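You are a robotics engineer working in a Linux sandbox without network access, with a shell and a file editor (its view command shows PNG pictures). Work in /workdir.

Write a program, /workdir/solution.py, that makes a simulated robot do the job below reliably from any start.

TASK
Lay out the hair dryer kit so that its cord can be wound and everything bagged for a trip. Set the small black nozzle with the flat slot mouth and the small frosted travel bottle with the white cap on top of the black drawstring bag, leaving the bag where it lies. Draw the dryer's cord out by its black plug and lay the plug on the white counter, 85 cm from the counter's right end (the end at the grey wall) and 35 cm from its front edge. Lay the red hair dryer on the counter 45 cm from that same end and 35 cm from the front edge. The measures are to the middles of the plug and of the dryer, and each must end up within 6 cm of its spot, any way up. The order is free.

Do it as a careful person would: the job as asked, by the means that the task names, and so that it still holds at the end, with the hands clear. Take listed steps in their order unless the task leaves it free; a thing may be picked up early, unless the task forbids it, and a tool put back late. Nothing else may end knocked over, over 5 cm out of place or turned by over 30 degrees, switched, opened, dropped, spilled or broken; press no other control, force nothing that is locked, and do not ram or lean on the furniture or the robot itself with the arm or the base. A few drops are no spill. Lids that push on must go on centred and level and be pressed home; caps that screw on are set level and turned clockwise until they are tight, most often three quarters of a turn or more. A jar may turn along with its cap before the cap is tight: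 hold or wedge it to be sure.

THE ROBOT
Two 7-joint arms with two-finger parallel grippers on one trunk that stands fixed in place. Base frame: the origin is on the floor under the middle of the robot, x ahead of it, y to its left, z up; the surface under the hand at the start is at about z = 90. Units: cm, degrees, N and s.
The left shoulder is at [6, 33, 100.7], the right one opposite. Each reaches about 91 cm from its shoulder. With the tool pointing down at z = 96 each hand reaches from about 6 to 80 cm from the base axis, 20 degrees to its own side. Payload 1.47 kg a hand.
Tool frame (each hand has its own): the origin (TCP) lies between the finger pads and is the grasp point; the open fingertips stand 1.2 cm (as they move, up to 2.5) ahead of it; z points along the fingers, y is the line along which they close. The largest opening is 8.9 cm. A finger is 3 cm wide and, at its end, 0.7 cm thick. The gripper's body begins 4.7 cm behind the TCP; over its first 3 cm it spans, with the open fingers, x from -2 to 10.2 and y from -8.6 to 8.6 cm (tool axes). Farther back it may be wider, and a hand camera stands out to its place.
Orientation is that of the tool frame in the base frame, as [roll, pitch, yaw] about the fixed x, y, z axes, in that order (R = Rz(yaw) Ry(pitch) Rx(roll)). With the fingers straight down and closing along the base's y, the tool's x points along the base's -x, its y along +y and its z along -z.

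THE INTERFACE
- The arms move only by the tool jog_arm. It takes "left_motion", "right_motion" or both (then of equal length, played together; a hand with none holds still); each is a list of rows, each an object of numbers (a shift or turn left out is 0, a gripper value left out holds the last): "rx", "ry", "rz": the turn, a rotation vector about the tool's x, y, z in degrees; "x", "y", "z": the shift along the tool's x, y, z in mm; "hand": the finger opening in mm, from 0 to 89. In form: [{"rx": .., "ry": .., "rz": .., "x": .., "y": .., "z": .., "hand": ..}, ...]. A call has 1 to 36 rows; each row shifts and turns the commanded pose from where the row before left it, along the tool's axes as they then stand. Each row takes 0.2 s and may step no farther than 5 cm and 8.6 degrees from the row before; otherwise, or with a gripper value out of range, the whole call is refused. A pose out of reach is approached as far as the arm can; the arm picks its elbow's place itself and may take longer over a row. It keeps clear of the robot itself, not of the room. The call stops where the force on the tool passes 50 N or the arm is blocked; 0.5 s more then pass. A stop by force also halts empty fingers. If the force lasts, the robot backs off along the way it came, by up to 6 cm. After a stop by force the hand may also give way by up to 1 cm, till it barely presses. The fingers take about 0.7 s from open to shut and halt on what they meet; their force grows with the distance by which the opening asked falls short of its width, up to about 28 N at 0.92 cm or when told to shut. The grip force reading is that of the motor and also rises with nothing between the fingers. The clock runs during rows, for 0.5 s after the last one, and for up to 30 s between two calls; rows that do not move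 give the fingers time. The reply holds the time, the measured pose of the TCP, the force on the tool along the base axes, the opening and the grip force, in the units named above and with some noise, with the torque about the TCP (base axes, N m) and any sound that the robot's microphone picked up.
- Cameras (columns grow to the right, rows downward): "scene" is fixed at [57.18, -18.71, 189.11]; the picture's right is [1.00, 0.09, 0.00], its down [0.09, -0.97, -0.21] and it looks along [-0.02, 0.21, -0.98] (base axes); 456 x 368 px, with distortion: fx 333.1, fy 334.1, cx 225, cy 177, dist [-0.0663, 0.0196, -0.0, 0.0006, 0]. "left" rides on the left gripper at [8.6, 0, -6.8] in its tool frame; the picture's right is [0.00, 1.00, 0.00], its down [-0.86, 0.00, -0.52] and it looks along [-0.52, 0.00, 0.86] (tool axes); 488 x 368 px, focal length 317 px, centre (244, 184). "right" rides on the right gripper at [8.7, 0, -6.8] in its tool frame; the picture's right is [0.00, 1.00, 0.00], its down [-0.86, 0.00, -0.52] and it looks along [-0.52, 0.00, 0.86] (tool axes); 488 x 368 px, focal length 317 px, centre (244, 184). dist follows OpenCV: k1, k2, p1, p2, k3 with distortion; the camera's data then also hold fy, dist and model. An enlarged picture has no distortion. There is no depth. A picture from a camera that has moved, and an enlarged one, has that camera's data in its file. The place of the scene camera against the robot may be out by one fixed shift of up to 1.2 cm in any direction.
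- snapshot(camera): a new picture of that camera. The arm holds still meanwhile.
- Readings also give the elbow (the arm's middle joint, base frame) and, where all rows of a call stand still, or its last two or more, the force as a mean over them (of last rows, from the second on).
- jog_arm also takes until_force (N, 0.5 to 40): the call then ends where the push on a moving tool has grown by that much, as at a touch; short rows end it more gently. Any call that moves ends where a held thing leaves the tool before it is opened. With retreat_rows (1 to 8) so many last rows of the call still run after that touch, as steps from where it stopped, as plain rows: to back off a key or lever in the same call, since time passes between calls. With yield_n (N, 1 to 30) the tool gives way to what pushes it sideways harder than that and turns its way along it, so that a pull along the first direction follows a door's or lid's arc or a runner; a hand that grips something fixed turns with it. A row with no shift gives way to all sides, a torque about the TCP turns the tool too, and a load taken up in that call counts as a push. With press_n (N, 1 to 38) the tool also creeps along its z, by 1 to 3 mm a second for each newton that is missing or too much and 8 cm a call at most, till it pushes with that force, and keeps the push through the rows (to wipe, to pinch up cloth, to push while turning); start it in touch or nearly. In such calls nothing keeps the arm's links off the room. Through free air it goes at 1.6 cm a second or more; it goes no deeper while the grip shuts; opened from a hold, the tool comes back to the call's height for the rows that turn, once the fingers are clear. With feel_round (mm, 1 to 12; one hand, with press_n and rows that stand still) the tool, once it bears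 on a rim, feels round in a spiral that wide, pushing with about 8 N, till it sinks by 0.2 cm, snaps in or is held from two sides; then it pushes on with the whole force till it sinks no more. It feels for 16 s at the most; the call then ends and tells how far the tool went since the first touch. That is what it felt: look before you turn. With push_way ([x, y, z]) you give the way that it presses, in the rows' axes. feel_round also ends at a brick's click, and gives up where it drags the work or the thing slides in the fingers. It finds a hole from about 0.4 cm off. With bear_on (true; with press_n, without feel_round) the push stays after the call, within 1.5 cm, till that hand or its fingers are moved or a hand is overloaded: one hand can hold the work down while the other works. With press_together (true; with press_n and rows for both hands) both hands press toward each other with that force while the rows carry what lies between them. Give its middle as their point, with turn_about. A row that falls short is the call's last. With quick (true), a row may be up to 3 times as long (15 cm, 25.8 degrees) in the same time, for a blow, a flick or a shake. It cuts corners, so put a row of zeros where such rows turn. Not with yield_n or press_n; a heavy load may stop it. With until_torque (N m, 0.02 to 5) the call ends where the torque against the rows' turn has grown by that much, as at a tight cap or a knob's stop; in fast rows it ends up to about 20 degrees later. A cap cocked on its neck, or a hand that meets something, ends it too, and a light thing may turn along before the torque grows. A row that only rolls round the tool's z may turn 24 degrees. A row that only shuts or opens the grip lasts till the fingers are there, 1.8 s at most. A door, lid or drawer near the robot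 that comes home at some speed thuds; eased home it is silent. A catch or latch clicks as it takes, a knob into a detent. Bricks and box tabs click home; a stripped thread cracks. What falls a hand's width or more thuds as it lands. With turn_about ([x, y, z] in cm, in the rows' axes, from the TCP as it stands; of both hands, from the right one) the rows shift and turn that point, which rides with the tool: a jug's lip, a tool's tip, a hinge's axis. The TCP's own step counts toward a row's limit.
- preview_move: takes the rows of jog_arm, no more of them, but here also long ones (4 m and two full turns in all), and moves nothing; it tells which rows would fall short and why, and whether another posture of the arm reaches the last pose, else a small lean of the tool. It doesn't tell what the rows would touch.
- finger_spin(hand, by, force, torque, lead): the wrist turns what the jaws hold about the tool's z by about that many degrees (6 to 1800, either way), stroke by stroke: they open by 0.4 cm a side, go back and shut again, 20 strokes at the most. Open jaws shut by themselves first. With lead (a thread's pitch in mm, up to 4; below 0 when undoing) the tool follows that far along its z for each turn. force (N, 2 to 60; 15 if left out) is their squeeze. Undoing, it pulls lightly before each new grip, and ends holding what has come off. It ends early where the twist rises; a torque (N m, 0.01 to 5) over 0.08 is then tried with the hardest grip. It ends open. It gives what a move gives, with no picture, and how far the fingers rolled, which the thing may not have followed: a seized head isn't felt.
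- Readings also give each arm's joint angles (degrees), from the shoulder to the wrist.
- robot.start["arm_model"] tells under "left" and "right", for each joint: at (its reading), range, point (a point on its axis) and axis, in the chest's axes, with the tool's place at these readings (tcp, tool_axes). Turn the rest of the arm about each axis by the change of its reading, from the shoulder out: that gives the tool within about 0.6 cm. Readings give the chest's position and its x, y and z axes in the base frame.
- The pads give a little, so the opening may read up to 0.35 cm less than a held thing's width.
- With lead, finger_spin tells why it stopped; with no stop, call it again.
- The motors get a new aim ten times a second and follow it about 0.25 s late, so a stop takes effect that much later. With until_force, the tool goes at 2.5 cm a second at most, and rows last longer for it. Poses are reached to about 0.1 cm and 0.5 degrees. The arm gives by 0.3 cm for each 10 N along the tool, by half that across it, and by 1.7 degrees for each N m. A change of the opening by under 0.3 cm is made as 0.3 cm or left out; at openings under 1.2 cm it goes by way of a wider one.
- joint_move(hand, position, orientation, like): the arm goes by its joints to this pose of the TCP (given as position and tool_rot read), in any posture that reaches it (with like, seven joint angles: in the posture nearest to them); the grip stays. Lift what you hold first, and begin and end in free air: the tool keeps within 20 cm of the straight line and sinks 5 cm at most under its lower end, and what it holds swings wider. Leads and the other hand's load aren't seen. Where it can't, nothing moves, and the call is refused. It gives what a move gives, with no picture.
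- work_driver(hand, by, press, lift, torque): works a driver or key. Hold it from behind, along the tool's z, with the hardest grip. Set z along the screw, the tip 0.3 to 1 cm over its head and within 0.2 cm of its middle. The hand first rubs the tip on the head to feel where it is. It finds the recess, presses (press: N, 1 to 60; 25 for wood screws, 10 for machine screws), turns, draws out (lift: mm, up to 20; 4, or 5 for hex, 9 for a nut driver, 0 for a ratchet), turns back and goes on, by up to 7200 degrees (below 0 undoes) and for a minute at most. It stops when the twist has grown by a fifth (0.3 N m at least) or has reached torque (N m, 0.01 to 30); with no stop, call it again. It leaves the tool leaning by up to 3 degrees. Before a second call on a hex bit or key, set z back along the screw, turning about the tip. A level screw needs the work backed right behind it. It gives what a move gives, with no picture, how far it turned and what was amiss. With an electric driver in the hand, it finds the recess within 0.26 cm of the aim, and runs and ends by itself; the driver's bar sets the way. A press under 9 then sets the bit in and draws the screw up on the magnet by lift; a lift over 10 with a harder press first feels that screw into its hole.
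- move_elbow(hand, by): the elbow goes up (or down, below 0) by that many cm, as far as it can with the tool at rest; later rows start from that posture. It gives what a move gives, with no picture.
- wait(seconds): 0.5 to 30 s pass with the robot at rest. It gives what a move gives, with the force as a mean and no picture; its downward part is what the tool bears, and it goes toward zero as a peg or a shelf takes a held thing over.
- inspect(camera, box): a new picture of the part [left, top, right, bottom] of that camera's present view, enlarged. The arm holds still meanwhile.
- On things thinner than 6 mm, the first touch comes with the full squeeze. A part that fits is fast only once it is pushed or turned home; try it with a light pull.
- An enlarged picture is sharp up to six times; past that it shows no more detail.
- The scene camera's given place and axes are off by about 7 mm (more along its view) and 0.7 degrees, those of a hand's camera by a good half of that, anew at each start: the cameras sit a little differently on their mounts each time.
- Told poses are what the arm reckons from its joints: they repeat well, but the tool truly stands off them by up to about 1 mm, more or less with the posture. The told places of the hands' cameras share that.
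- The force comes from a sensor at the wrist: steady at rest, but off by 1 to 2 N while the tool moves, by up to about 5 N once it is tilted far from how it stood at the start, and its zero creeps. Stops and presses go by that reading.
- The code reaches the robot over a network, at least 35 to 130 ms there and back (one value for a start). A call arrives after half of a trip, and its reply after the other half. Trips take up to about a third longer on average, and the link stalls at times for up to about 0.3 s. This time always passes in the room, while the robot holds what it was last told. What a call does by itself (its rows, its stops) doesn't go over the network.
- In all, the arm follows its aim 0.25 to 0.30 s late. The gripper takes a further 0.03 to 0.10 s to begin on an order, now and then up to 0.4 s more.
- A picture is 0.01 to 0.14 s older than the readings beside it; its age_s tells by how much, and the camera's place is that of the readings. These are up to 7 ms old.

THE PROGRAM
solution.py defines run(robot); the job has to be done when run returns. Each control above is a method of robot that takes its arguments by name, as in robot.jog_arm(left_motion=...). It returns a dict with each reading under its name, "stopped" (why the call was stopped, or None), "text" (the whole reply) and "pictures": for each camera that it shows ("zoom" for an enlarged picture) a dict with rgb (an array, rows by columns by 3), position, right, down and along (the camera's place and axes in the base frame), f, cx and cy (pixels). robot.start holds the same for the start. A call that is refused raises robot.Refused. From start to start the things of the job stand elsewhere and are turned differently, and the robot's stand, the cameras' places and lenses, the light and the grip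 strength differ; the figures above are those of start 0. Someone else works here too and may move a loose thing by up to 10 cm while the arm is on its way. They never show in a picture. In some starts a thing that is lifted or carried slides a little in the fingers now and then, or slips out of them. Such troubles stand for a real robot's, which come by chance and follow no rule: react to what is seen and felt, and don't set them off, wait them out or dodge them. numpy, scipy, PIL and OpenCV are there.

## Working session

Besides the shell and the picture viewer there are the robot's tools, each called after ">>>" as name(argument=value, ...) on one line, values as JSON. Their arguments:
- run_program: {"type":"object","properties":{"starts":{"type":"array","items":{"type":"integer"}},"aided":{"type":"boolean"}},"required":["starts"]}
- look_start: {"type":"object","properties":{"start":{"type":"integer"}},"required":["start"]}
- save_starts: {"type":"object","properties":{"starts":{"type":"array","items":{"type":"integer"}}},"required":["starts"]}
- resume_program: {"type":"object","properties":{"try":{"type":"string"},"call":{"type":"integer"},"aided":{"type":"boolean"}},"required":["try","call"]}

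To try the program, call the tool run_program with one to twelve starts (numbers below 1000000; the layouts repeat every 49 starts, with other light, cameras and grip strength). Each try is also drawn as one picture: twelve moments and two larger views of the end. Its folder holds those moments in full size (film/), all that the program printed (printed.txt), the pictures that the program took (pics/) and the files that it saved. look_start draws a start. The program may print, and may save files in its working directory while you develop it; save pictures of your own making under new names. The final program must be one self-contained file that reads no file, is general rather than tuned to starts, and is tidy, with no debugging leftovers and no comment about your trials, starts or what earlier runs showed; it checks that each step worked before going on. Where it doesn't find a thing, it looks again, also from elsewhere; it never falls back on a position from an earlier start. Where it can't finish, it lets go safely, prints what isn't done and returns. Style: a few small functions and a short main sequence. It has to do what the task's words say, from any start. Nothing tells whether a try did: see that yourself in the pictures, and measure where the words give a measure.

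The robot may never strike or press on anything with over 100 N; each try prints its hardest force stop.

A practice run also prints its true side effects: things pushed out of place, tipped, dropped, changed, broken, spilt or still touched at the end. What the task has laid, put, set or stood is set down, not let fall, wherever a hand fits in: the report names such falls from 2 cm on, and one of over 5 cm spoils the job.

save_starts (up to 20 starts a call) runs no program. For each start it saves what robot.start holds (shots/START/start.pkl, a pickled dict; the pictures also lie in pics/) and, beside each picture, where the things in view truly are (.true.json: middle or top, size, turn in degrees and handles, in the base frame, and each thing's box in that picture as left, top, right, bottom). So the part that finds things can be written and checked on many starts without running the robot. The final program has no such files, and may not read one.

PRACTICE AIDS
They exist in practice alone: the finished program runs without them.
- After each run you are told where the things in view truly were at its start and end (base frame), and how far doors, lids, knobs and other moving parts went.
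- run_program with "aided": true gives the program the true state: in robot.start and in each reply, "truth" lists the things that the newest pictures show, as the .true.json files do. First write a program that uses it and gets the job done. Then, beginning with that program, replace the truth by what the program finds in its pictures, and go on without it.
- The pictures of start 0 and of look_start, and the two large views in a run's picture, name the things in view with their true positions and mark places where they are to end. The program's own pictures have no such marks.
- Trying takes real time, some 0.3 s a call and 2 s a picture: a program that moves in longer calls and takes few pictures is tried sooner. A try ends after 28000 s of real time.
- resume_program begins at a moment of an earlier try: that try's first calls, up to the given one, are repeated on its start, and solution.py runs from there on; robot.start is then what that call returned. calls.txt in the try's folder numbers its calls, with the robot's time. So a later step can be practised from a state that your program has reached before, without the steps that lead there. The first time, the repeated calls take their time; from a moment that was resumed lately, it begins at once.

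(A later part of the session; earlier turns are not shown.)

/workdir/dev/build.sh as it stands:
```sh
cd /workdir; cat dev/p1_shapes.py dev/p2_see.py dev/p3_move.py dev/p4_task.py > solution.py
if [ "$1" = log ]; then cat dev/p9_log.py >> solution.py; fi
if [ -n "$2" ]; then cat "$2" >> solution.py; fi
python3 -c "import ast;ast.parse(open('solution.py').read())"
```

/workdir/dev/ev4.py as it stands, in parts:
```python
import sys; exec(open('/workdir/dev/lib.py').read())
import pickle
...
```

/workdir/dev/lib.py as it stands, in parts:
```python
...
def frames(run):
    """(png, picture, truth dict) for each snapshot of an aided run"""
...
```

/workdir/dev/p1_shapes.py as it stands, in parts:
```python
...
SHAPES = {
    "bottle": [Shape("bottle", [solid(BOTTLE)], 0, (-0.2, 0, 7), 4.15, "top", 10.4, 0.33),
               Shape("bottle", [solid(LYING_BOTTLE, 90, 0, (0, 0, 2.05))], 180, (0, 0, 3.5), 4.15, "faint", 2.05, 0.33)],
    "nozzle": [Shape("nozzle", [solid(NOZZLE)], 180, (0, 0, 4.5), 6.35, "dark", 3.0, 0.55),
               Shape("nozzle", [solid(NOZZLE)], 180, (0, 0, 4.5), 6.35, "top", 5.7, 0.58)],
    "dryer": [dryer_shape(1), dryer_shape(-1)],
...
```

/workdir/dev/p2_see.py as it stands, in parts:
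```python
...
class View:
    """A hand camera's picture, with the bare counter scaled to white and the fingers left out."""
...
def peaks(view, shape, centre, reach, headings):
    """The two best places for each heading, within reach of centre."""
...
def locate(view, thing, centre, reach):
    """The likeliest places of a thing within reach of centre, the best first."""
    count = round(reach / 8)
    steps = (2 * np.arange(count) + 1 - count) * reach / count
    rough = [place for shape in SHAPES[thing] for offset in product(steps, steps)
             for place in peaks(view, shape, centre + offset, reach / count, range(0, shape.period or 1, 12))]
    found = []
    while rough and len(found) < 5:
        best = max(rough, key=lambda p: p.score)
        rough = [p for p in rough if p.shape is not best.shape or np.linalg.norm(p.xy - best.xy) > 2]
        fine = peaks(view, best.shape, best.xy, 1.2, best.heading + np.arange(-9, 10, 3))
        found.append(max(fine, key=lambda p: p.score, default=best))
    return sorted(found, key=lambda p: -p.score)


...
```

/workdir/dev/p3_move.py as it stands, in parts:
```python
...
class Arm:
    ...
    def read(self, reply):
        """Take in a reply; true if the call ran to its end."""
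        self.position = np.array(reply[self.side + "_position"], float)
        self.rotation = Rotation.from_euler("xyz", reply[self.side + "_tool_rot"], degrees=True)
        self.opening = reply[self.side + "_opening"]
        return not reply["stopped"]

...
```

View /tmp/m.png

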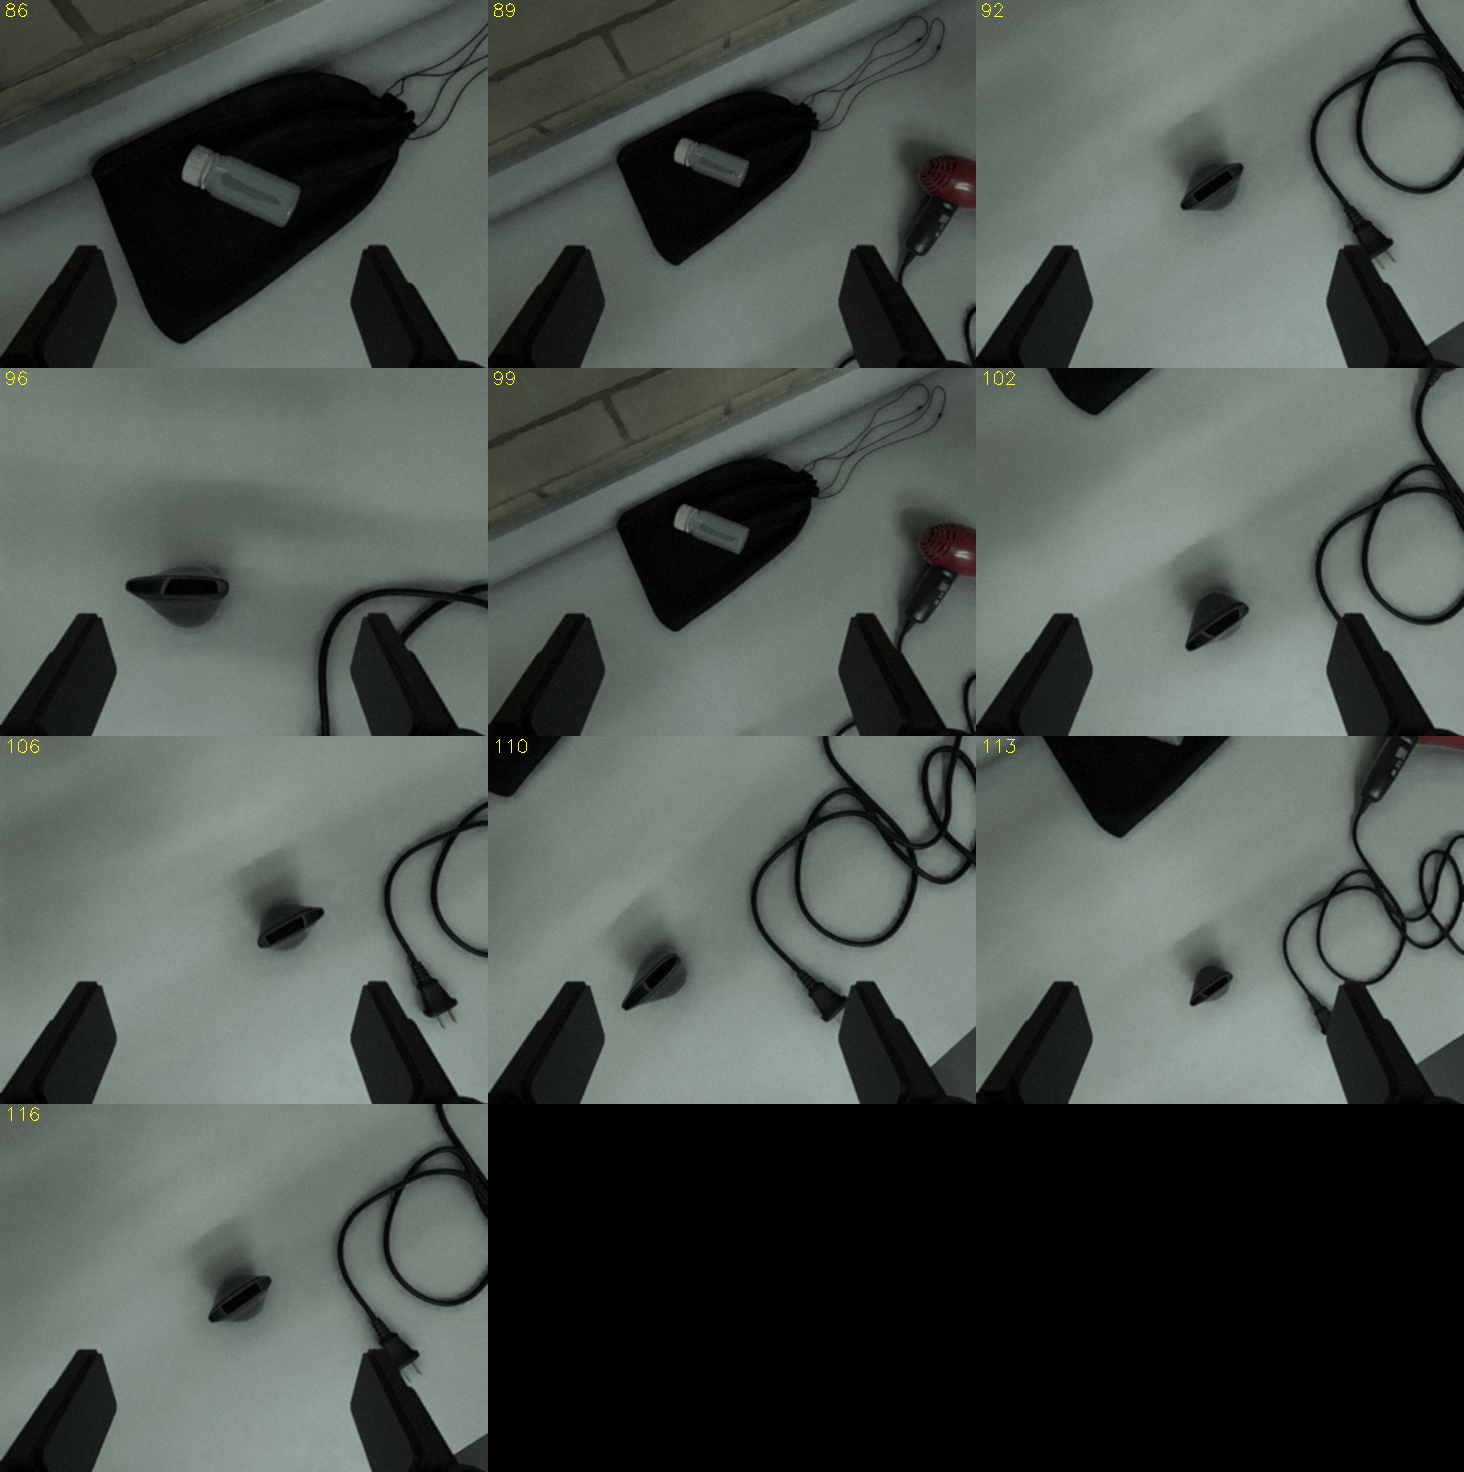

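```bash
cd /workdir && cat > /tmp/v.py <<'E'
exec(open('/workdir/dev/lib.py').read())
for f,p,T,call in frames('runs/027_start64'):
    if call in (96,102,106,110,113):
        xy=np.array([45.6,8.0]); c=locate(View(p),'nozzle',xy,11)
        print(call,[([s is q.shape for s in SHAPES['nozzle']].index(True),round(q.score,2),int(q.heading),np.round(q.xy,1).tolist()) for q in c[:3]])
E
python3 /tmp/v.py; python3 - <<'E'
p='/workdir/dev/p2_see.py'; s=open(p).read()
s=s.replace('''        fine = peaks(view, best.shape, best.xy, 1.2, best.heading + np.arange(-9, 10, 3))
        found.append(max(fine, key=lambda p: p.score, default=best))
''','''        for step in 10, 3:
            fine = peaks(view, best.shape, best.xy, 1.2, best.heading + step * np.arange(-3, 4))
            best = max(fine, key=lambda p: p.score, default=best)
        found.append(best)
''')
open(p,'w').write(s)
E
echo; python3 /tmp/v.py
```

```text
96 [(1, 0.99, 3, [40.0, 11.4]), (0, 0.9, 15, [40.2, 11.5]), (1, 0.27, 81, [35.7, 2.8])]
102 [(1, 1.31, 3, [40.4, 11.4]), (0, 1.2, 21, [41.1, 11.3]), (1, 0.64, 57, [39.3, -2.4])]
106 [(1, 1.3, 3, [40.2, 11.8]), (0, 1.18, 177, [40.4, 11.6]), (1, 0.68, 57, [38.7, -1.0])]
110 [(0, 0.7, 18, [40.6, 11.2]), (1, 0.63, 6, [41.2, -4.1]), (1, 0.62, 6, [40.2, 11.0])]
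113 [(0, 1.29, 6, [40.5, 11.6]), (1, 1.27, 3, [40.4, 11.6]), (1, 0.56, 6, [42.3, -4.1])]

96 [(0, 1.06, 1, [40.1, 11.5]), (1, 0.99, 3, [40.0, 11.4]), (1, 0.28, 85, [35.7, 2.9])]
102 [(1, 1.31, 3, [40.4, 11.4]), (0, 1.23, 1, [40.4, 11.4]), (1, 0.67, 28, [41.4, 11.9])]
106 [(1, 1.3, 3, [40.2, 11.8]), (0, 1.3, 181, [40.4, 11.8]), (1, 0.66, -1, [41.7, -2.4])]
110 [(0, 0.73, 10, [40.5, 11.2]), (1, 0.66, 2, [41.2, -4.7]), (1, 0.63, 7, [40.2, 11.2])]
113 [(0, 1.32, 5, [40.5, 11.6]), (1, 1.27, 3, [40.4, 11.6]), (1, 0.75, -1, [42.2, -4.6])]
```

```bash
cd /workdir && ls runs | tail -3 && sh dev/build.sh log && wc -l solution.py && cat dev/p1_shapes.py dev/p2_see.py
```

```text
027_start64
027_start65
027_start66
779 solution.py
"""Lay out a hair dryer kit: bottle and nozzle onto the bag, dryer and plug onto their spots.

Units are cm and degrees, in the robot's base frame. All seeing is done with the hand cameras.
"""
from collections import namedtuple
from itertools import product

import cv2
import numpy as np
from scipy.ndimage import gaussian_filter, maximum_filter1d
from scipy.spatial.transform import Rotation

TOP = 90.0    # height of the counter
CELL = 0.15   # grid step of the views from above


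def unit(angle):
    return np.array([np.cos(np.radians(angle)), np.sin(np.radians(angle))])


def bearing(vector):
    return np.degrees(np.arctan2(vector[1], vector[0]))


def wrap(angle):
    return (angle + 180) % 360 - 180


def turned(points, angle):
    """The points (2-D or 3-D) turned about the vertical."""
    size = np.shape(points)[-1]
    return points @ Rotation.from_euler("z", angle, degrees=True).as_matrix()[:size, :size].T


# ---------------------------------------------------------------- the things

# One way that a thing can lie and show. Its origin is under its middle; the fingers close along its y.
#   rings: cross-sections of its solids      period: turn after which it looks the same (0 if round)
#   grip: where the TCP goes                 width: what the fingers then hold
#   look: matched by its "dark" or its "faint" outline, or by the faint rim of its "top"
#   level: height of what is matched         sure: least match that is believed
Shape = namedtuple("Shape", "thing rings period grip width look level sure")
Place = namedtuple("Place", "shape xy heading score")   # score: the match over shape.sure


def solid(sections, pitch=0, yaw=0, shift=(0, 0, 0)):
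    """Oval rings (height, half depth, half width) on an upright axis, then tipped and shifted."""
    c, s = unit(np.arange(0, 360, 15))
    rings = np.array([np.c_[a * c, b * s, np.full_like(c, z)] for z, a, b in sections])
    return rings @ Rotation.from_euler("yz", [pitch, yaw], degrees=True).as_matrix().T + shift


def dryer_shape(side):
    barrel = [(-7.5, 0.9), (-7, 1.8), (-5.5, 2.9), (-3, 3.35), (-1, 3.35), (1, 2.8), (3, 2.3), (5, 2.05), (8.3, 1.7)]
    handle = [(-3.5, 1.5, 1.6), (0, 1.5, 1.6), (5, 1.4, 1.4), (5.5, 0.9, 0.9)]
    rings = [solid([(z, r, r) for z, r in barrel], 90, 100 * side, (-4.7, -1.7 * side, 3.3)),
             solid(handle, 98, 0, (2.1, -3.6 * side, 2.5))]
    return Shape("dryer", rings, 360, (2.1, -3.6 * side, 3.4), 3.5, "dark", 3.0, 0.32)


BOTTLE = [(z, r, r) for z, r in [(0, 2.05), (6.6, 2.05), (8, 1.5), (8.6, 1.85), (10.4, 1.85)]]
LYING_BOTTLE = [(z, r, r) for z, r in [(-5.2, 1.9), (0, 2.05), (5.2, 1.9)]]   # its two ends look much alike
NOZZLE = [(0.6, 2.3, 2.3), (1.4, 2.3, 2.3), (5.5, 0.8, 3.2), (5.7, 0.45, 3)]
PLUG = [(-2, 0.9, 1.6), (-1.4, 0.9, 1.6), (-1.2, 0.8, 1.25), (1.2, 0.7, 1), (1.5, 0.6, 0.6), (3.3, 0.45, 0.45)]
SHAPES = {
    "bottle": [Shape("bottle", [solid(BOTTLE)], 0, (-0.2, 0, 7), 4.15, "top", 10.4, 0.33),
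               Shape("bottle", [solid(LYING_BOTTLE, 90, 0, (0, 0, 2.05))], 180, (0, 0, 3.5), 4.15, "faint", 2.05, 0.33)],
    "nozzle": [Shape("nozzle", [solid(NOZZLE)], 180, (0, 0, 4.5), 6.35, "dark", 3.0, 0.55),
               Shape("nozzle", [solid(NOZZLE)], 180, (0, 0, 4.5), 6.35, "top", 5.7, 0.58)],
    "dryer": [dryer_shape(1), dryer_shape(-1)],
    "plug": [Shape("plug", [solid(PLUG, 90, 0, (0.45, 0, 0.9))], 360, (-0.6, 0, 2.8), 3.35, "dark", 0.9, 0.64)],
}


def radius(shape):
    return max(np.hypot(rings[..., 0], rings[..., 1]).max() for rings in shape.rings)


def in_room(place, points):
    """Points of a thing's own frame in the base frame."""
    return turned(np.asarray(points, float), place.heading) + (*place.xy, TOP)


# ---------------------------------------------------------------- seeing

def slope(image, blur):
    """Gradient per cm of a view from above, as complex numbers."""
    smooth = cv2.GaussianBlur(image.astype(np.float32), (0, 0), blur / CELL)
    return (np.gradient(smooth, axis=0) + 1j * np.gradient(smooth, axis=1)) / CELL


def disc(width):
    return cv2.getStructuringElement(cv2.MORPH_ELLIPSE, (int(width / CELL) | 1,) * 2)


def correlate(image, kernel):
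    """Real part of the correlation, wherever the kernel lies inside the image."""
    pair = [np.dstack([a.real, a.imag]).astype(np.float32) for a in (image, kernel)]
    return cv2.matchTemplate(*pair, cv2.TM_CCORR)


class View:
    """A hand camera's picture, with the bare counter scaled to white and the fingers left out."""

    def __init__(self, picture):
        self.eye = np.array(picture["position"])
        self.axes = np.array([picture["right"], picture["down"], picture["along"]])
        self.f, self.middle = picture["f"], np.array([picture["cx"], picture["cy"]])
        rgb = picture["rgb"].astype(np.float32)
        rows, columns = np.indices(rgb.shape[:2])
        self.free = (rows < 225) | (abs(columns - self.middle[0]) < 95)
        grey = rgb.mean(axis=2)
        low, high = np.percentile(grey[self.free], [70, 95])
        self.rgb = rgb / rgb[self.free & (grey >= low) & (grey <= high)].mean(axis=0)

    def keep_to_counter(self, corner, turn):
        """Leave out what shows beyond the counter's front edge and right end."""
        pixels = np.dstack(np.indices(self.free.shape)[::-1])
        rays = (pixels - self.middle) / self.f @ self.axes[:2] + self.axes[2]
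        ground = self.eye[:2] + rays[..., :2] * (TOP - self.eye[2]) / np.minimum(rays[..., 2:], -0.01)
        self.free &= turned(ground - corner, -turn).min(axis=2) > 0.7

    def from_above(self, centre, level, cells):
        """The picture laid on a level plane (rows along x, columns along y), and what of it is seen."""
        steps = np.arange(-cells, cells + 1) * CELL
        points = np.stack(np.broadcast_arrays(centre[0] + steps[:, None], centre[1] + steps, TOP + level), axis=2)
        local = (points - self.eye) @ self.axes.T
        pixels = (self.middle + self.f * local[..., :2] / np.maximum(local[..., 2:], 1)).astype(np.float32)
        smooth = cv2.GaussianBlur(self.rgb, (0, 0), 0.4 * CELL * self.f / (self.eye[2] - TOP - level))
        image = cv2.remap(smooth, pixels, None, cv2.INTER_LINEAR, borderMode=cv2.BORDER_REPLICATE)
        seen = cv2.remap(self.free.astype(np.uint8), pixels, None, cv2.INTER_NEAREST)
        return image, cv2.erode(seen, np.ones((5, 5))) > 0

    def outline(self, place, cells):
        """How the thing would show in from_above: a filled mask."""
        mask = np.zeros((2 * cells + 1,) * 2, np.uint8)
        for rings in place.shape.rings:
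            rays = in_room(place, rings) - self.eye
            flat = self.eye[:2] + rays[..., :2] * (TOP + place.shape.level - self.eye[2]) / rays[..., 2:]
            corners = np.rint(((flat - place.xy) / CELL + cells)[..., ::-1] * 16).astype(np.int32)
            for part in corners[-1:] if place.shape.look == "top" else np.hstack([corners[:-1], corners[1:]]):
                cv2.fillConvexPoly(mask, cv2.convexHull(np.ascontiguousarray(part)), 1, shift=4)
        return mask.astype(np.float32)


def mount_error(grey, view, tips):
    """How far a hand camera sits off its given place, in its own axes, judged by the two open fingertips."""
    outline = np.array([(16, 10), (34, 10), (40, 14), (42, 21), (9, 21)])   # in pixels; the tip is at (25, 10)
    rim = slope(cv2.fillConvexPoly(np.zeros((22, 50), np.uint8), outline, 1), 0.15)
    factors, misses = [], []
    for flip, tip in zip((1, -1), (tips - view.eye) @ view.axes.T):
        edges = -slope(np.log(grey[200:330, ::flip][:, :200] + 0.1), 0.15)
        scores = correlate(edges / np.hypot(abs(edges), 0.3), rim)
        row, column = np.unravel_index(scores.argmax(), scores.shape)
        ray = ((np.arange(grey.shape[1])[::flip][column + 25], row + 210) - view.middle) / view.f
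        factors.append(np.c_[np.eye(2), -ray])
        misses.append(tip[:2] - ray * tip[2])
    error, residue = np.linalg.lstsq(np.vstack(factors), np.hstack(misses), rcond=None)[:2]
    return error if np.linalg.norm(error) < 2.8 and residue[0] < 0.03 else np.zeros(3)


def colour_fit(image, thing):
    """How well each cell's colour suits the thing, from 0 to 1."""
    dark = np.clip((0.7 - image[..., 1]) / 0.2, 0, 1)
    red = np.clip((image[..., 0] - 1.3 * image[..., 1] - 0.02) / 0.06, 0, 1)
    pale = np.clip((image[..., 1] - 0.25) / 0.2, 0, 1)
    return {"bottle": pale, "dryer": np.maximum(red, 0.7 * dark)}.get(thing, dark * (1 - red))


def edge_field(image, seen, shape):
    """Edge directions, at most 1 long: towards the dark, or doubled, so unsigned, for faint edges."""
    if shape.look == "dark":
        edges = -slope(np.log(image[..., 1] + 0.1), 0.13)
        return seen * edges / np.hypot(abs(edges), 0.6)
    edges = slope(np.log(image + 0.15), 0.11)
    shading = gaussian_filter(edges / np.maximum(10 * abs(edges), 1), (0.6 / CELL, 0.6 / CELL, 0))
    edges = ((edges - shading) ** 2).mean(axis=2)
    edges /= abs(edges) + 4 * np.median(abs(edges[seen])) + 1e-4
    if shape.thing == "bottle":   # a loop of cord must not pass for its cap
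        cords = cv2.morphologyEx(image[..., 1], cv2.MORPH_BLACKHAT, disc(1.8)) > 0.42
        edges *= cv2.dilate(cords.astype(np.uint8), disc(0.9)) == 0
    return seen * edges


def score_maps(view, shape, centre, reach, headings):
    """For each heading, how well all places round centre match: in colour, and in outline on all four sides."""
    size = int((radius(shape) + 2) / CELL)
    image, seen = view.from_above(centre, shape.level, int(reach / CELL) + size)
    colour = colour_fit(image, shape.thing)
    if (colour * seen > 0.8).sum() * CELL ** 2 < 4:
        return
    edges = edge_field(image, seen, shape)
    for heading in headings:
        mask = view.outline(Place(shape, centre, heading, 0), size)
        rim = slope(mask, 0.13)
        scores = correlate(colour, mask / mask.sum()) ** 2 / shape.sure
        for facing in np.radians(heading + np.arange(0, 360, 90)):
            side = rim ** (1 if shape.look == "dark" else 2) * np.maximum(0, np.cos(np.angle(rim) - facing)) ** 2
            scores *= np.maximum(correlate(edges, side / abs(side).sum()), 0.03) ** 0.25
        yield heading, scores


def peaks(view, shape, centre, reach, headings):
    """The two best places for each heading, within reach of centre."""
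    for heading, scores in score_maps(view, shape, centre, reach, headings):
        for rank in range(2):
            score, (column, row) = cv2.minMaxLoc(scores)[1::2]
            yield Place(shape, centre + (np.array([row, column]) - len(scores) // 2) * CELL, heading, score)
            cv2.circle(scores, (column, row), int(3 / CELL), 0, -1)


def locate(view, thing, centre, reach):
    """The likeliest places of a thing within reach of centre, the best first."""
    count = round(reach / 8)
    steps = (2 * np.arange(count) + 1 - count) * reach / count
    rough = [place for shape in SHAPES[thing] for offset in product(steps, steps)
             for place in peaks(view, shape, centre + offset, reach / count, range(0, shape.period or 1, 12))]
    found = []
    while rough and len(found) < 5:
        best = max(rough, key=lambda p: p.score)
        rough = [p for p in rough if p.shape is not best.shape or np.linalg.norm(p.xy - best.xy) > 2]
        for step in 10, 3:
            fine = peaks(view, best.shape, best.xy, 1.2, best.heading + step * np.arange(-3, 4))
            best = max(fine, key=lambda p: p.score, default=best)
        found.append(best)
    return sorted(found, key=lambda p: -p.score)


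def room_edges(view, centre, cells):
    """Doubled edge directions at the counter's height, without those of cords and of the red dryer."""
    image, seen = view.from_above(centre, 0, cells)
    red, green = image[..., 0], image[..., 1]
    clutter = (green < 0.5 * cv2.morphologyEx(green, cv2.MORPH_CLOSE, disc(2))) | (red > 1.5 * green + 0.03)
    edges = (slope(np.log(image + 0.1), 0.2) ** 2).mean(axis=2)
    return seen * (cv2.dilate(clutter.astype(np.uint8), disc(2)) == 0) * edges / (abs(edges) + 0.02)


def line_lengths(fields):
    """How much edge runs along each row in all views together; 0 unless two views show a long one there."""
    lengths = gaussian_filter(np.maximum(fields, 0).sum(axis=2) * CELL, (0, 2))
    return lengths.sum(axis=0) * ((maximum_filter1d(lengths, 11) > 11).sum(axis=0) >= 2)


def find_corner(views, centre):
    """The counter's front right corner and its turn, or None for both."""
    cells = int(32 / CELL)
    fields = [room_edges(view, centre, cells) for view in views]
    best = (0, None, None)
    for angle in np.arange(-12, 12.1, 0.5):
        straighten = cv2.getRotationMatrix2D((cells, cells), -angle, 1)
        across = [cv2.warpAffine((f * np.exp(-2j * np.radians(angle))).real, straighten, f.shape) for f in fields]
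        front, end = line_lengths(across), line_lengths([-a.T for a in across])
        if front.max() * end.max() > best[0]:
            offset = (np.array([front.argmax(), end.argmax()]) - cells) * CELL
            best = (front.max() * end.max(), centre + turned(offset, angle), angle)
    return best[1:]


def find_bag(view, centre):
    """The outline of the largest broad black patch, if any, and whether all of it is in the picture."""
    cells = int(36 / CELL)
    image, seen = view.from_above(centre, 0.5, cells)
    black = (seen & (image.max(axis=2) < 0.3)).astype(np.uint8)
    for operation, size in (cv2.MORPH_OPEN, 2), (cv2.MORPH_CLOSE, 6), (cv2.MORPH_OPEN, 8):   # cords, holes, small things
        black = cv2.morphologyEx(black, operation, disc(size), borderValue=0)
    contours = cv2.findContours(black, cv2.RETR_EXTERNAL, cv2.CHAIN_APPROX_NONE)[0]
    contour = max(contours, key=cv2.contourArea, default=None)
    if contour is None or cv2.contourArea(contour) * CELL ** 2 < 120:
        return None, False
    cut = cv2.erode(seen.astype(np.uint8), np.ones((5, 5)))[contour[:, 0, 1], contour[:, 0, 0]] == 0
    outline = centre + (cv2.convexHull(contour)[:, 0, ::-1] - cells) * CELL
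    return outline.astype(np.float32), cut.mean() < 0.03 and cv2.contourArea(contour) * CELL ** 2 > 250


def middle_of(outline):
    moments = cv2.moments(outline)
    return np.array([moments["m10"], moments["m01"]]) / moments["m00"]


def depth_inside(outline, xy):
    return cv2.pointPolygonTest(outline, tuple(map(float, xy)), True)
```

```bash
cd /workdir && cat dev/p3_move.py dev/p4_task.py; cat dev/build.sh; cat dev/p9_log.py
```

```text
# ---------------------------------------------------------------- moving

OPEN = 8.9       # widest opening
FINGERTIPS = [(1.5, -4.92, 1.2), (1.5, 4.92, 1.2)]   # their corners next to the camera, in the open tool's frame
SAFE_Z = 115.0   # the hand swings freely above this height
Pose = namedtuple("Pose", "position azimuth tilt")


def tool_axes(azimuth, tilt):
    """Fingers down but tilted towards the azimuth, closing level, with the camera on the upper side."""
    return Rotation.from_euler("xyz", [180, -tilt, azimuth], degrees=True).as_matrix()


def backed(pose, distance):
    """The pose drawn back along the fingers."""
    return pose._replace(position=pose.position - distance * tool_axes(*pose[1:])[:, 2])


def raised(pose, height):
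    return pose._replace(position=pose.position + (0, 0, height))


class Arm:
    def __init__(self, robot, side):
        self.robot, self.side = robot, side
        self.sign = 1 if side == "left" else -1
        self.shoulder = np.array([6, 33 * self.sign, 100.7])
        self.parked = False
        self.read(robot.start)
        self.first_view = View(robot.start["pictures"][side])
        self.first_tips = self.position + self.rotation.apply(FINGERTIPS)
        self.brightest = self.first_view.rgb.max(axis=2)   # over all pictures: only the fingers stay dark

    def read(self, reply):
        """Take in a reply; true if the call ran to its end."""
        self.position = np.array(reply[self.side + "_position"], float)
        self.rotation = Rotation.from_euler("xyz", reply[self.side + "_tool_rot"], degrees=True)
        self.opening = reply[self.side + "_opening"]
        return not reply["stopped"]

    def jog(self, rows, **options):
        self.parked = False
        return all(self.read(self.robot.jog_arm(**{self.side + "_motion": rows[i:i + 36]}, **options))
                   for i in range(0, len(rows), 36))

    def line(self, position, rotation, step, **options):
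        turn = (self.rotation.inv() * rotation).as_rotvec(degrees=True)
        shift = position - self.position
        count = int(max(np.linalg.norm(shift) / step, np.linalg.norm(turn) / min(2 * step + 1, 8))) + 1
        rows = []
        for i in range(count):
            axes = self.rotation * Rotation.from_rotvec(turn * i / count, degrees=True)
            values = np.r_[turn, 10 * axes.inv().apply(shift)] / count
            rows.append(dict(zip(("rx", "ry", "rz", "x", "y", "z"), values.tolist())))
        return self.jog(rows, **options)

    def move(self, pose, step=3.0, **options):
        """Go straight to the pose, by step cm a row; false if something stopped the hand."""
        return self.line(pose.position, Rotation.from_matrix(tool_axes(*pose[1:])), step, **options)

    def shift(self, by, step=2.0, **options):
        return self.line(self.position + by, self.rotation, step, **options)

    def grip(self, opening):
        self.jog([{"hand": 10 * min(opening, OPEN)}] * 2)

    def holds(self, width):
        return abs(self.opening - width) < 0.8

    def travel(self, pose):
        """Take the empty hand up, over in a plain elbow-up posture, and down to the pose."""
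        if self.position[2] < SAFE_Z - 1:
            self.shift((0, 0, SAFE_Z - self.position[2]), 3.0)
        if self.opening < OPEN - 0.3:
            self.grip(OPEN)
        over = raised(pose, max(0, SAFE_Z - pose.position[2]))
        way = bearing(pose.position - self.shoulder)
        posture = [-self.sign * way, -10, 0, 110, 0, 95 - pose.tilt, self.sign * wrap(pose.azimuth - way)]
        self.parked = False
        try:
            self.read(self.robot.joint_move(hand=self.side, position=over.position.tolist(),
                                            orientation=[180.0, -float(pose.tilt), float(wrap(pose.azimuth))],
                                            like=[float(angle) for angle in posture]))
        except self.robot.Refused:
            self.move(over)
        if np.linalg.norm(self.position - pose.position) > 0.5:
            self.move(pose)

    def look(self):
        view = View(self.robot.snapshot(camera=self.side)["pictures"][self.side])
        if self.opening > OPEN - 0.15:
            self.brightest = np.maximum(self.brightest, view.rgb.max(axis=2))
        view.eye += mount_error(self.brightest, self.first_view, self.first_tips) @ view.axes
        return view

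    def lookout(self, aim, height):
        """The pose in which the camera looks at aim from about that height, as nearly from above as it can."""
        way, distance = bearing(aim - self.shoulder[:2]), np.linalg.norm(aim - self.shoulder[:2])
        out = np.clip(distance, 0.85 * height, 92 - 0.6 * height)
        tilt = 31 + np.degrees(np.arctan2(distance - out, height))
        eye = np.r_[self.shoulder[:2] + out * unit(way), TOP + height]
        return Pose(eye - tool_axes(way, tilt) @ (8.6, 0, -6.8), way, tilt)

    def park(self):
        if not self.parked:
            self.travel(self.lookout(self.shoulder[:2] + (20, 4 * self.sign), 44))
            self.parked = True

    def strain(self, pose):
        """How ill a pose suits the arm: a little for a twisted wrist, much at the ends of its reach."""
        fingers = tool_axes(*pose[1:])[:, 2]
        wrist = pose.position - 24.7 * fingers - self.shoulder
        along = wrist @ fingers
        span = np.hypot(np.linalg.norm(wrist - along * fingers) - 7.6, along)
        twist = abs(wrap(pose.azimuth - bearing(pose.position - self.shoulder)))
        return 3 * max(0, span - 61) + max(0, 21 - span) + (twist / 70) ** 2 + max(0, twist - 140)


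def clearance(pose, opening, points):
    """The gap between the gripper, at that opening, and the nearest of the points."""
    x, y, z = ((points - pose.position) @ tool_axes(*pose[1:])).T
    half_width = opening / 2 + np.interp(z, [-4.7, -1.5, 2.5], [4.2, 1.5, 0.7])
    fingers = np.max([abs(x) - 1.5, abs(y) - half_width, z - 2.5], axis=0)
    body = np.max([-2 - x, x - 10.2, abs(y) - 8.6, z + 4.7], axis=0)
    return np.minimum(fingers, body).min(initial=99)


# ---------------------------------------------------------------- the job

ORDER = ("bottle", "nozzle", "dryer", "plug")   # the cord sweeps the counter, and the dryer shoves the plug
SPOTS = {"dryer": (35, 45), "plug": (35, 85)}   # from the counter's front edge and from its right end
LIFT = 2.5   # loads are carried this low, so that one that slips comes to no harm
CLEAR = 1.3   # a match that scores this needs no second look
LET_GO = {"bottle": 0.2, "nozzle": 0.55, "dryer": -0.3, "plug": -0.4}   # cloth that is pressed slides away

# A way to hold a thing: the hand's azimuth is the thing's heading plus twist.
Hold = namedtuple("Hold", "arm tilt twist")


def hand_pose(hold, place):
    return Pose(in_room(place, place.shape.grip), place.heading + hold.twist, hold.tilt)


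def apart(one, other):
    return np.linalg.norm(one.xy - other.xy)


class Job:
    def __init__(self, robot):
        self.robot = robot
        self.left, self.right = Arm(robot, "left"), Arm(robot, "right")
        self.corner = self.turn = self.bag = None
        self.places = {}   # where each thing was last seen or put
        self.misses = []   # sightings from which nothing could be lifted
        self.handled = False

    # ---- finding

    def clear_for(self, arm):
        (self.right if arm is self.left else self.left).park()

    def look(self, arm):
        view = arm.look()
        if self.corner is not None:
            view.keep_to_counter(self.corner, self.turn)
        return view

    def look_at(self, aim, height=44):
        arm = self.left if aim[1] > -6 else self.right
        self.clear_for(arm)
        arm.travel(arm.lookout(np.array(aim, float), height))
        return self.look(arm)

    def on_counter(self, from_front, from_end):
        return self.corner + turned(np.array([from_front, from_end], float), self.turn)

    def sweep(self, first):
        """Aims for the camera that cover the work area twice over, the nearest to first coming first."""
        aims = [self.on_counter(*spot) for spot in product((14, 32, 50), (22, 44, 66, 88))]
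        return sorted(aims, key=lambda aim: np.linalg.norm(aim - first))

    def survey_counter(self):
        """Find the counter's corner and turn, from more and more pictures; true if that worked."""
        views = [self.look_at(aim) for aim in ((26, -37), (38, -31))]
        for aim in (20, -24), (30, -44), (28, -18), (50, -38):
            views.append(self.look_at(aim))
            self.corner, self.turn = find_corner(views, np.array([30.0, -40.0]))
            if self.corner is not None:
                return True
        return False

    def survey_bag(self):
        """Get the bag's present outline from a picture that shows all of it; true if that worked."""
        known = [] if self.bag is None else [middle_of(self.bag)]
        for aim in known + self.sweep(self.on_counter(50, 70)):
            for attempt in range(2):
                outline, whole = find_bag(self.look_at(aim - (4, 0), 48), aim)
                if whole:
                    self.bag = outline
                    return True
                if outline is None:
                    break
                aim = middle_of(outline)
        return False

    def possible(self, place):
        """False for a place that another thing takes up, or for a doubtful one that has failed twice."""
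        thing = place.shape.thing
        by_bag = self.bag is not None and depth_inside(self.bag, place.xy) > -4
        if thing == "nozzle" and place.shape.look == "top" and not by_bag:   # on white, all of it must show
            return False
        taken = any(apart(place, other) < 3 for name, other in self.places.items() if name != thing)
        return not taken and (place.score > CLEAR or sum(apart(place, miss) < 2 for miss in self.misses) < 2)

    def sight(self, view, thing, centre, reach=11, least=1.0):
        """Where the view shows the thing, or None. Where it is known to be, a poorer match will do."""
        known = self.places.get(thing)
        for place in filter(self.possible, locate(view, thing, centre, reach)):
            if place.score >= (0.7 if known and apart(place, known) < 1.5 else least):
                return place
        return None

    def look_closely(self, thing, xy):
        """The thing's place near xy, from one clear match or from two fair ones that agree; else None."""
        earlier = []
        for offset in (0, 0), (-3, 7), (-6, -5):
            place = self.sight(self.look_at(xy + offset, 32), thing, xy)
            if place and (place.score > CLEAR or any(apart(place, other) < 1 for other in earlier)):
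                self.places[thing] = place
                return place
            earlier += [place] if place else []
        return None

    def find(self, thing):
        """Look where the thing last was, then all over the counter. A far sighting is checked from close by."""
        near = self.on_counter(24, 50 if thing in SPOTS else 76)
        if thing in self.places:
            near = self.places[thing].xy
            if self.look_closely(thing, near):
                return self.places[thing]
            del self.places[thing]
        for aim in self.sweep(near):
            place = self.sight(self.look_at(aim), thing, aim, 24, 0.9)
            if place and self.look_closely(thing, place.xy):
                return self.places[thing]
        return None

    # ---- planning

    def obstacles(self, thing):
        """Points all over the other things that stand up from the counter."""
        points = [in_room(place, np.linspace(rings[:-1], rings[1:], 4).reshape(-1, 3)[::2])
                  for name, place in self.places.items() if name not in (thing, "plug") for rings in place.shape.rings]
        return np.vstack(points + [np.zeros((1, 3))])

    def in_place(self, place):
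        thing = place.shape.thing
        if thing in SPOTS:
            return np.linalg.norm(place.xy - self.on_counter(*SPOTS[thing])) < 3.2
        return depth_inside(self.bag, place.xy) > 3.2

    def spot_on_bag(self, place):
        """The bottle goes behind the bag's middle and the nozzle before it, clear of the edges and each other."""
        wish = middle_of(self.bag) + turned(np.array([2.2 if place.shape.thing == "bottle" else -4.3, 1.0]), self.turn)
        points, size = self.obstacles(place.shape.thing)[:, :2], radius(place.shape)

        def cost(xy):
            lacks = 1.6 * size - depth_inside(self.bag, xy), size + 1.2 - np.linalg.norm(points - xy, axis=1).min()
            return np.linalg.norm(xy - wish) + 5 * np.maximum(lacks, 0).sum()
        return min((wish + offset for offset in product(np.arange(-10, 10.1, 0.5), repeat=2)), key=cost)

    def goals(self, place):
        """The places to which the thing may go. Dryer and plug turn so that the cord is left slack."""
        thing = place.shape.thing
        if thing not in SPOTS:
            spot = self.spot_on_bag(place)
            return [place._replace(xy=spot, heading=place.heading + turn) for turn in range(-170, 171, 10)]
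        heading, most = (105, 45) if thing == "dryer" else (-28, 120)
        turn = np.clip(wrap(self.turn + heading - place.heading), -most, most)
        return [place._replace(xy=self.on_counter(*SPOTS[thing]), heading=place.heading + turn)]

    def plan(self, place):
        """The hold and the goal that best suit the arm's reach and keep the gripper off the other things."""
        shape, goals, points = place.shape, self.goals(place), self.obstacles(place.shape.thing)

        def cost(hold, where, opening):
            pose = hand_pose(hold, where)
            return hold.arm.strain(pose) + 4 * max(0, 1.5 - clearance(pose, opening, points))

        options = []
        tilts = (0, 15) if shape.thing in SPOTS else (35, 45)
        twists = [0] if shape.thing == "dryer" else range(0, 360, 180 if shape.period else 15)
        for hold in map(Hold._make, product((self.left, self.right), tilts, twists)):
            start = cost(hold, place, shape.width + 2.5) + hold.tilt / 15
            end, index = min((cost(hold, goal, shape.width + 1.4) + abs(goal.heading - place.heading) / 200, i)
                             for i, goal in enumerate(goals))
            options.append((start + end, hold, goals[index]))
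        return min(options, key=lambda option: option[0])[1:]

    def route(self, hold, place, goal):
        """The stations of a low carry: round what is in the way. The plug goes past its spot, as the cord pulls back."""
        if place.shape.thing == "plug":
            return [goal._replace(xy=goal.xy + turned(np.array([-3.5, 16.0]), self.turn)), goal]
        points = self.obstacles(place.shape.thing)

        def cost(via):
            stations = np.array([[*p.xy, p.heading] for p in (place, via, goal)])
            total = apart(place, via) + apart(via, goal) + np.linalg.norm(via.xy - (place.xy + goal.xy) / 2) / 20
            for *xy, heading in np.linspace(stations[:-1], stations[1:], 12).reshape(-1, 3):
                pose = raised(hand_pose(hold, Place(place.shape, xy, heading, 0)), LIFT)
                gaps = (clearance(pose, place.shape.width, points),
                        np.linalg.norm(points[:, :2] - xy, axis=1).min() - radius(place.shape))
                total += 3 * sum(max(0, 2 - gap) for gap in gaps) + hold.arm.strain(pose) / 3
            return total
        offsets = product(range(-15, 16, 5), repeat=2)
        return [min((goal._replace(xy=(place.xy + goal.xy) / 2 + offset) for offset in offsets), key=cost), goal]

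    # ---- handling

    def close_in(self, hold, place):
        """Bring the open hand up to the thing, looking at each stage; gives its place, or None if it has moved."""
        thing, period = place.shape.thing, place.shape.period or 1
        far, near = (16, 11) if thing == "dryer" else (13, 6.5)
        self.clear_for(hold.arm)
        for go, distance in (hold.arm.travel, far), (hold.arm.move, near):
            go(backed(hand_pose(hold, place), distance))
            seen = self.sight(self.look(hold.arm), thing, place.xy)
            if seen is None:
                return None
            self.places[thing] = seen
            change = (seen.heading - place.heading + period / 2) % period - period / 2
            if seen.shape.grip != place.shape.grip or apart(seen, place) > 1.5 or abs(change) > 20:
                return None
            place = seen._replace(heading=place.heading + change)
        return place

    def pick(self, hold, place):
        """Close on the thing and lift it; true if the fingers then hold something of its width."""
        arm, pose, width = hold.arm, hand_pose(hold, place), place.shape.width
        arm.grip(width + (1.9 if place.shape.thing == "plug" else 3.0))
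        arm.move(backed(pose, 5.5), 2.0)
        arm.move(pose, 1.0, until_force=5)
        if np.linalg.norm(arm.position - pose.position) > 0.7:
            return False
        arm.grip(0)
        return arm.holds(width) and arm.move(raised(pose, LIFT), 1.0) and arm.holds(width)

    def carry(self, hold, place, goal):
        """Take the thing along its route for as long as it stays in the fingers, and note how far it got."""
        for station in self.route(hold, place, goal):
            if not (hold.arm.move(raised(hand_pose(hold, station), LIFT), 2.0) and hold.arm.holds(place.shape.width)):
                break
        self.places[place.shape.thing] = goal._replace(xy=goal.xy + (hold.arm.position - hand_pose(hold, goal).position)[:2])

    def set_down(self, arm, shape):
        """Lower what the hand holds till it rests, let go and draw back. One force stop may be a mere jolt."""
        if arm.holds(shape.width):
            self.robot.wait(seconds=1)
            for attempt in range(3):
                drop = arm.position[2] - (TOP + shape.grip[2] + LET_GO[shape.thing])
                if drop < 0.1 or arm.shift((0, 0, -drop), 0.4, until_force=6 if shape.thing == "dryer" else 3):
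                    break
        if arm.opening < shape.width + 1.4:
            arm.grip(shape.width + 1.4)
        arm.shift(arm.rotation.apply((0, 0, -9)), 1.5)

    def transfer(self, place):
        """One go at taking a thing from its place to its goal; true if it was lifted."""
        hold, goal = self.plan(place)
        place = self.close_in(hold, place)
        if place is None:
            return False
        try:
            lifted = self.pick(hold, place)
            if lifted:
                self.carry(hold, place, goal)
            return lifted
        finally:
            self.set_down(hold.arm, place.shape)

    def bring(self, thing):
        """Get one thing to its goal. True once it has been seen there."""
        self.misses = []
        for attempt in range(8):
            place = (thing in SPOTS or self.survey_bag()) and self.find(thing)
            if not place or self.in_place(place):
                return bool(place)
            self.handled = True
            if not self.transfer(place):
                self.misses.append(place)
        return False


def lay_out(job):
    """Go through the things until a round needs no handling; gives those that are not seen in their places."""
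    if not job.survey_counter():
        print("The counter's edges were not found.")
        return ORDER
    for obstacle in "dryer", "nozzle":
        job.find(obstacle)
    for round_ in range(4):
        job.handled = False
        undone = [thing for thing in ORDER if not job.bring(thing)]
        if not job.handled:
            break
    return undone


def run(robot):
    job = Job(robot)
    try:
        undone = lay_out(job)
        job.left.park()
        job.right.park()
    except robot.Refused as refusal:
        print("The robot refused a call:", refusal)
        undone = ORDER
    print("Not seen in place: " + ", ".join(undone) if undone else "The kit is laid out.")
cd /workdir; cat dev/p1_shapes.py dev/p2_see.py dev/p3_move.py dev/p4_task.py > solution.py
if [ "$1" = log ]; then cat dev/p9_log.py >> solution.py; fi
if [ -n "$2" ]; then cat "$2" >> solution.py; fi
python3 -c "import ast;ast.parse(open('solution.py').read())"


# ======== development logging ========
import json as _json, time as _time
_NAME = {'bottle': 'travel bottle', 'nozzle': 'concentrator nozzle', 'dryer': 'hair dryer', 'plug': 'hair dryer plug'}
_OFF = {'bottle': 0, 'nozzle': -90, 'dryer': -11.5, 'plug': -90}
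_S = {'T': {}, 'last': {}, 't': 0, 'n': 0, 'log': []}
_F = open('log.txt', 'w')
def _p(*a): print(*a, file=_F, flush=True)
def _r(v): return np.round(np.array(v, float), 1).tolist()
class _Spy:
    def __init__(s, robot): s.r = robot; s.start = robot.start; s.Refused = robot.Refused
    def __getattr__(s, name):
        def call(**k):
            try: r = getattr(s.r, name)(**k)
            except s.r.Refused as e:
                _p('!! refused', name, str(e)[:200]); raise
            _S['t'] = r.get('time_s', _S['t']); _S['n'] += 1
            if r['stopped']: _p('!! stop @%d' % _S['n'], r['stopped'][:75], r.get('left_position' if 'left_motion' in k else 'right_position'))
            for line in r['text'].split('\n'):
                if 'sound' in line or 'short' in line or 'reach' in line: _p('!! @%d' % _S['n'], line[:200])
            if name == 'snapshot':
                _S['T'] = {t['name']: t for t in r.get('truth', [])}
                _S['log'].append({'call': _S['n'], 'side': k['camera'], 'eye': list(map(float, r['pictures'][k['camera']]['position'])), 'truth': r.get('truth', [])})
                for th, n in _NAME.items():
                    t = _S['T'].get(n)
                    if t:
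                        o = _S['last'].get(th)
                        if o is None or np.linalg.norm(np.subtract(o['centre'], t['centre'])) > 0.7 or abs(o['tilt'] - t['tilt']) > 5:
                            _p('   true @%d' % _S['n'], th, t['centre'], t['yaw'], t['tilt']); _S['last'][th] = t
            return r
        return call
def _wrap(cls, name, show):
    f = getattr(cls, name)
    def g(self, *a, **k):
        out = f(self, *a, **k); show(self, out, *a, **k); return out
    setattr(cls, name, g)
_locate = locate
def locate(view, thing, centre, reach):
    _S['cands'] = _locate(view, thing, centre, reach); return _S['cands']
def _seen(j, o, view, thing, centre, reach=11, least=1):
    t = _S['T'].get(_NAME[thing]); p = o or (_S['cands'] or [None])[0]
    if p is None: return _p('  see @%d h%d' % (_S['n'], view.eye[2] - 90), thing, 'nothing')
    per = p.shape.period or 1
    err = ' err %.1f dh %d' % (np.linalg.norm(p.xy - t['centre'][:2]), (p.heading - t['yaw'] - _OFF[thing] + per / 2) % per - per / 2) if t else ''
    rest = [q.score for q in _S['cands'] if apart(q, p) > 3]
    _p('  see @%d h%d r%d' % (_S['n'], view.eye[2] - 90, reach), thing, 'OK' if o else 'NO', [s is p.shape for s in SHAPES[thing]].index(True), _r(p.xy), int(p.heading), 'score %.2f' % p.score + err, 'next %.2f' % max(rest + [0]))
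_wrap(Job, 'sight', _seen)
_wrap(Job, 'survey_counter', lambda j, o: _p('counter', _r(j.corner), j.turn))
_wrap(Job, 'survey_bag', lambda j, o: _p('bag', o, o and (_r(middle_of(j.bag)), int(cv2.contourArea(j.bag)))))
_wrap(Job, 'plan', lambda j, o, p: _p('plan', p.shape.thing, o[0].arm.side, 'tilt', o[0].tilt, 'az', int(wrap(p.heading + o[0].twist)), '->', _r(o[1].xy), int(wrap(o[1].heading + o[0].twist)),
      'strain %.1f %.1f' % tuple(o[0].arm.strain(hand_pose(o[0], q)) for q in (p, o[1])), 'clear %.1f %.1f' % tuple(clearance(hand_pose(o[0], q), p.shape.width + w, j.obstacles(p.shape.thing)) for q, w in ((p, 2.5), (o[1], 1.4)))))
_wrap(Job, 'pick', lambda j, o, h, p: _p('pick @%d' % _S['n'], p.shape.thing, o, 'opening', h.arm.opening, _r(h.arm.position)))
def _carried(j, o, h, p, g):
    _p('carry @%d' % _S['n'], h.arm.holds(p.shape.width), 'opening', h.arm.opening, _r(h.arm.position))
    if 'truth' in j.robot.start: h.arm.look()
_wrap(Job, 'carry', _carried)
_grip = Arm.grip
def _g(self, opening):
    if 0.5 < self.opening < opening < OPEN: _p('  release at', _r(self.position), 'from', self.opening)
    return _grip(self, opening)
Arm.grip = _g
_move = Arm.move
def _m(self, pose, *a, **k):
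    ok = _move(self, pose, *a, **k); e = np.linalg.norm(self.position - pose.position)
    ang = np.degrees((self.rotation.inv() * Rotation.from_matrix(tool_axes(*pose[1:]))).magnitude())
    if e > 0.5 or ang > 2: _p('!! short @%d' % _S['n'], self.side, _r(pose.position), int(pose.azimuth), int(pose.tilt), 'by %.1f cm %.1f deg' % (e, ang), k)
    return ok
Arm.move = _m
_me = mount_error
def mount_error(g, v, t):
    e = _me(g, v, t); _S.setdefault('m', {})[round(v.eye[1])] = np.round(e, 2).tolist(); return e
_run = run
def run(robot):
    t0 = _time.process_time()
    try: _run(_Spy(robot))
    finally:
        _json.dump(_S['log'], open('truthlog.json', 'w')); _p('cpu %.0f s' % (_time.process_time() - t0)); _p('mount', _S.get('m'))
```

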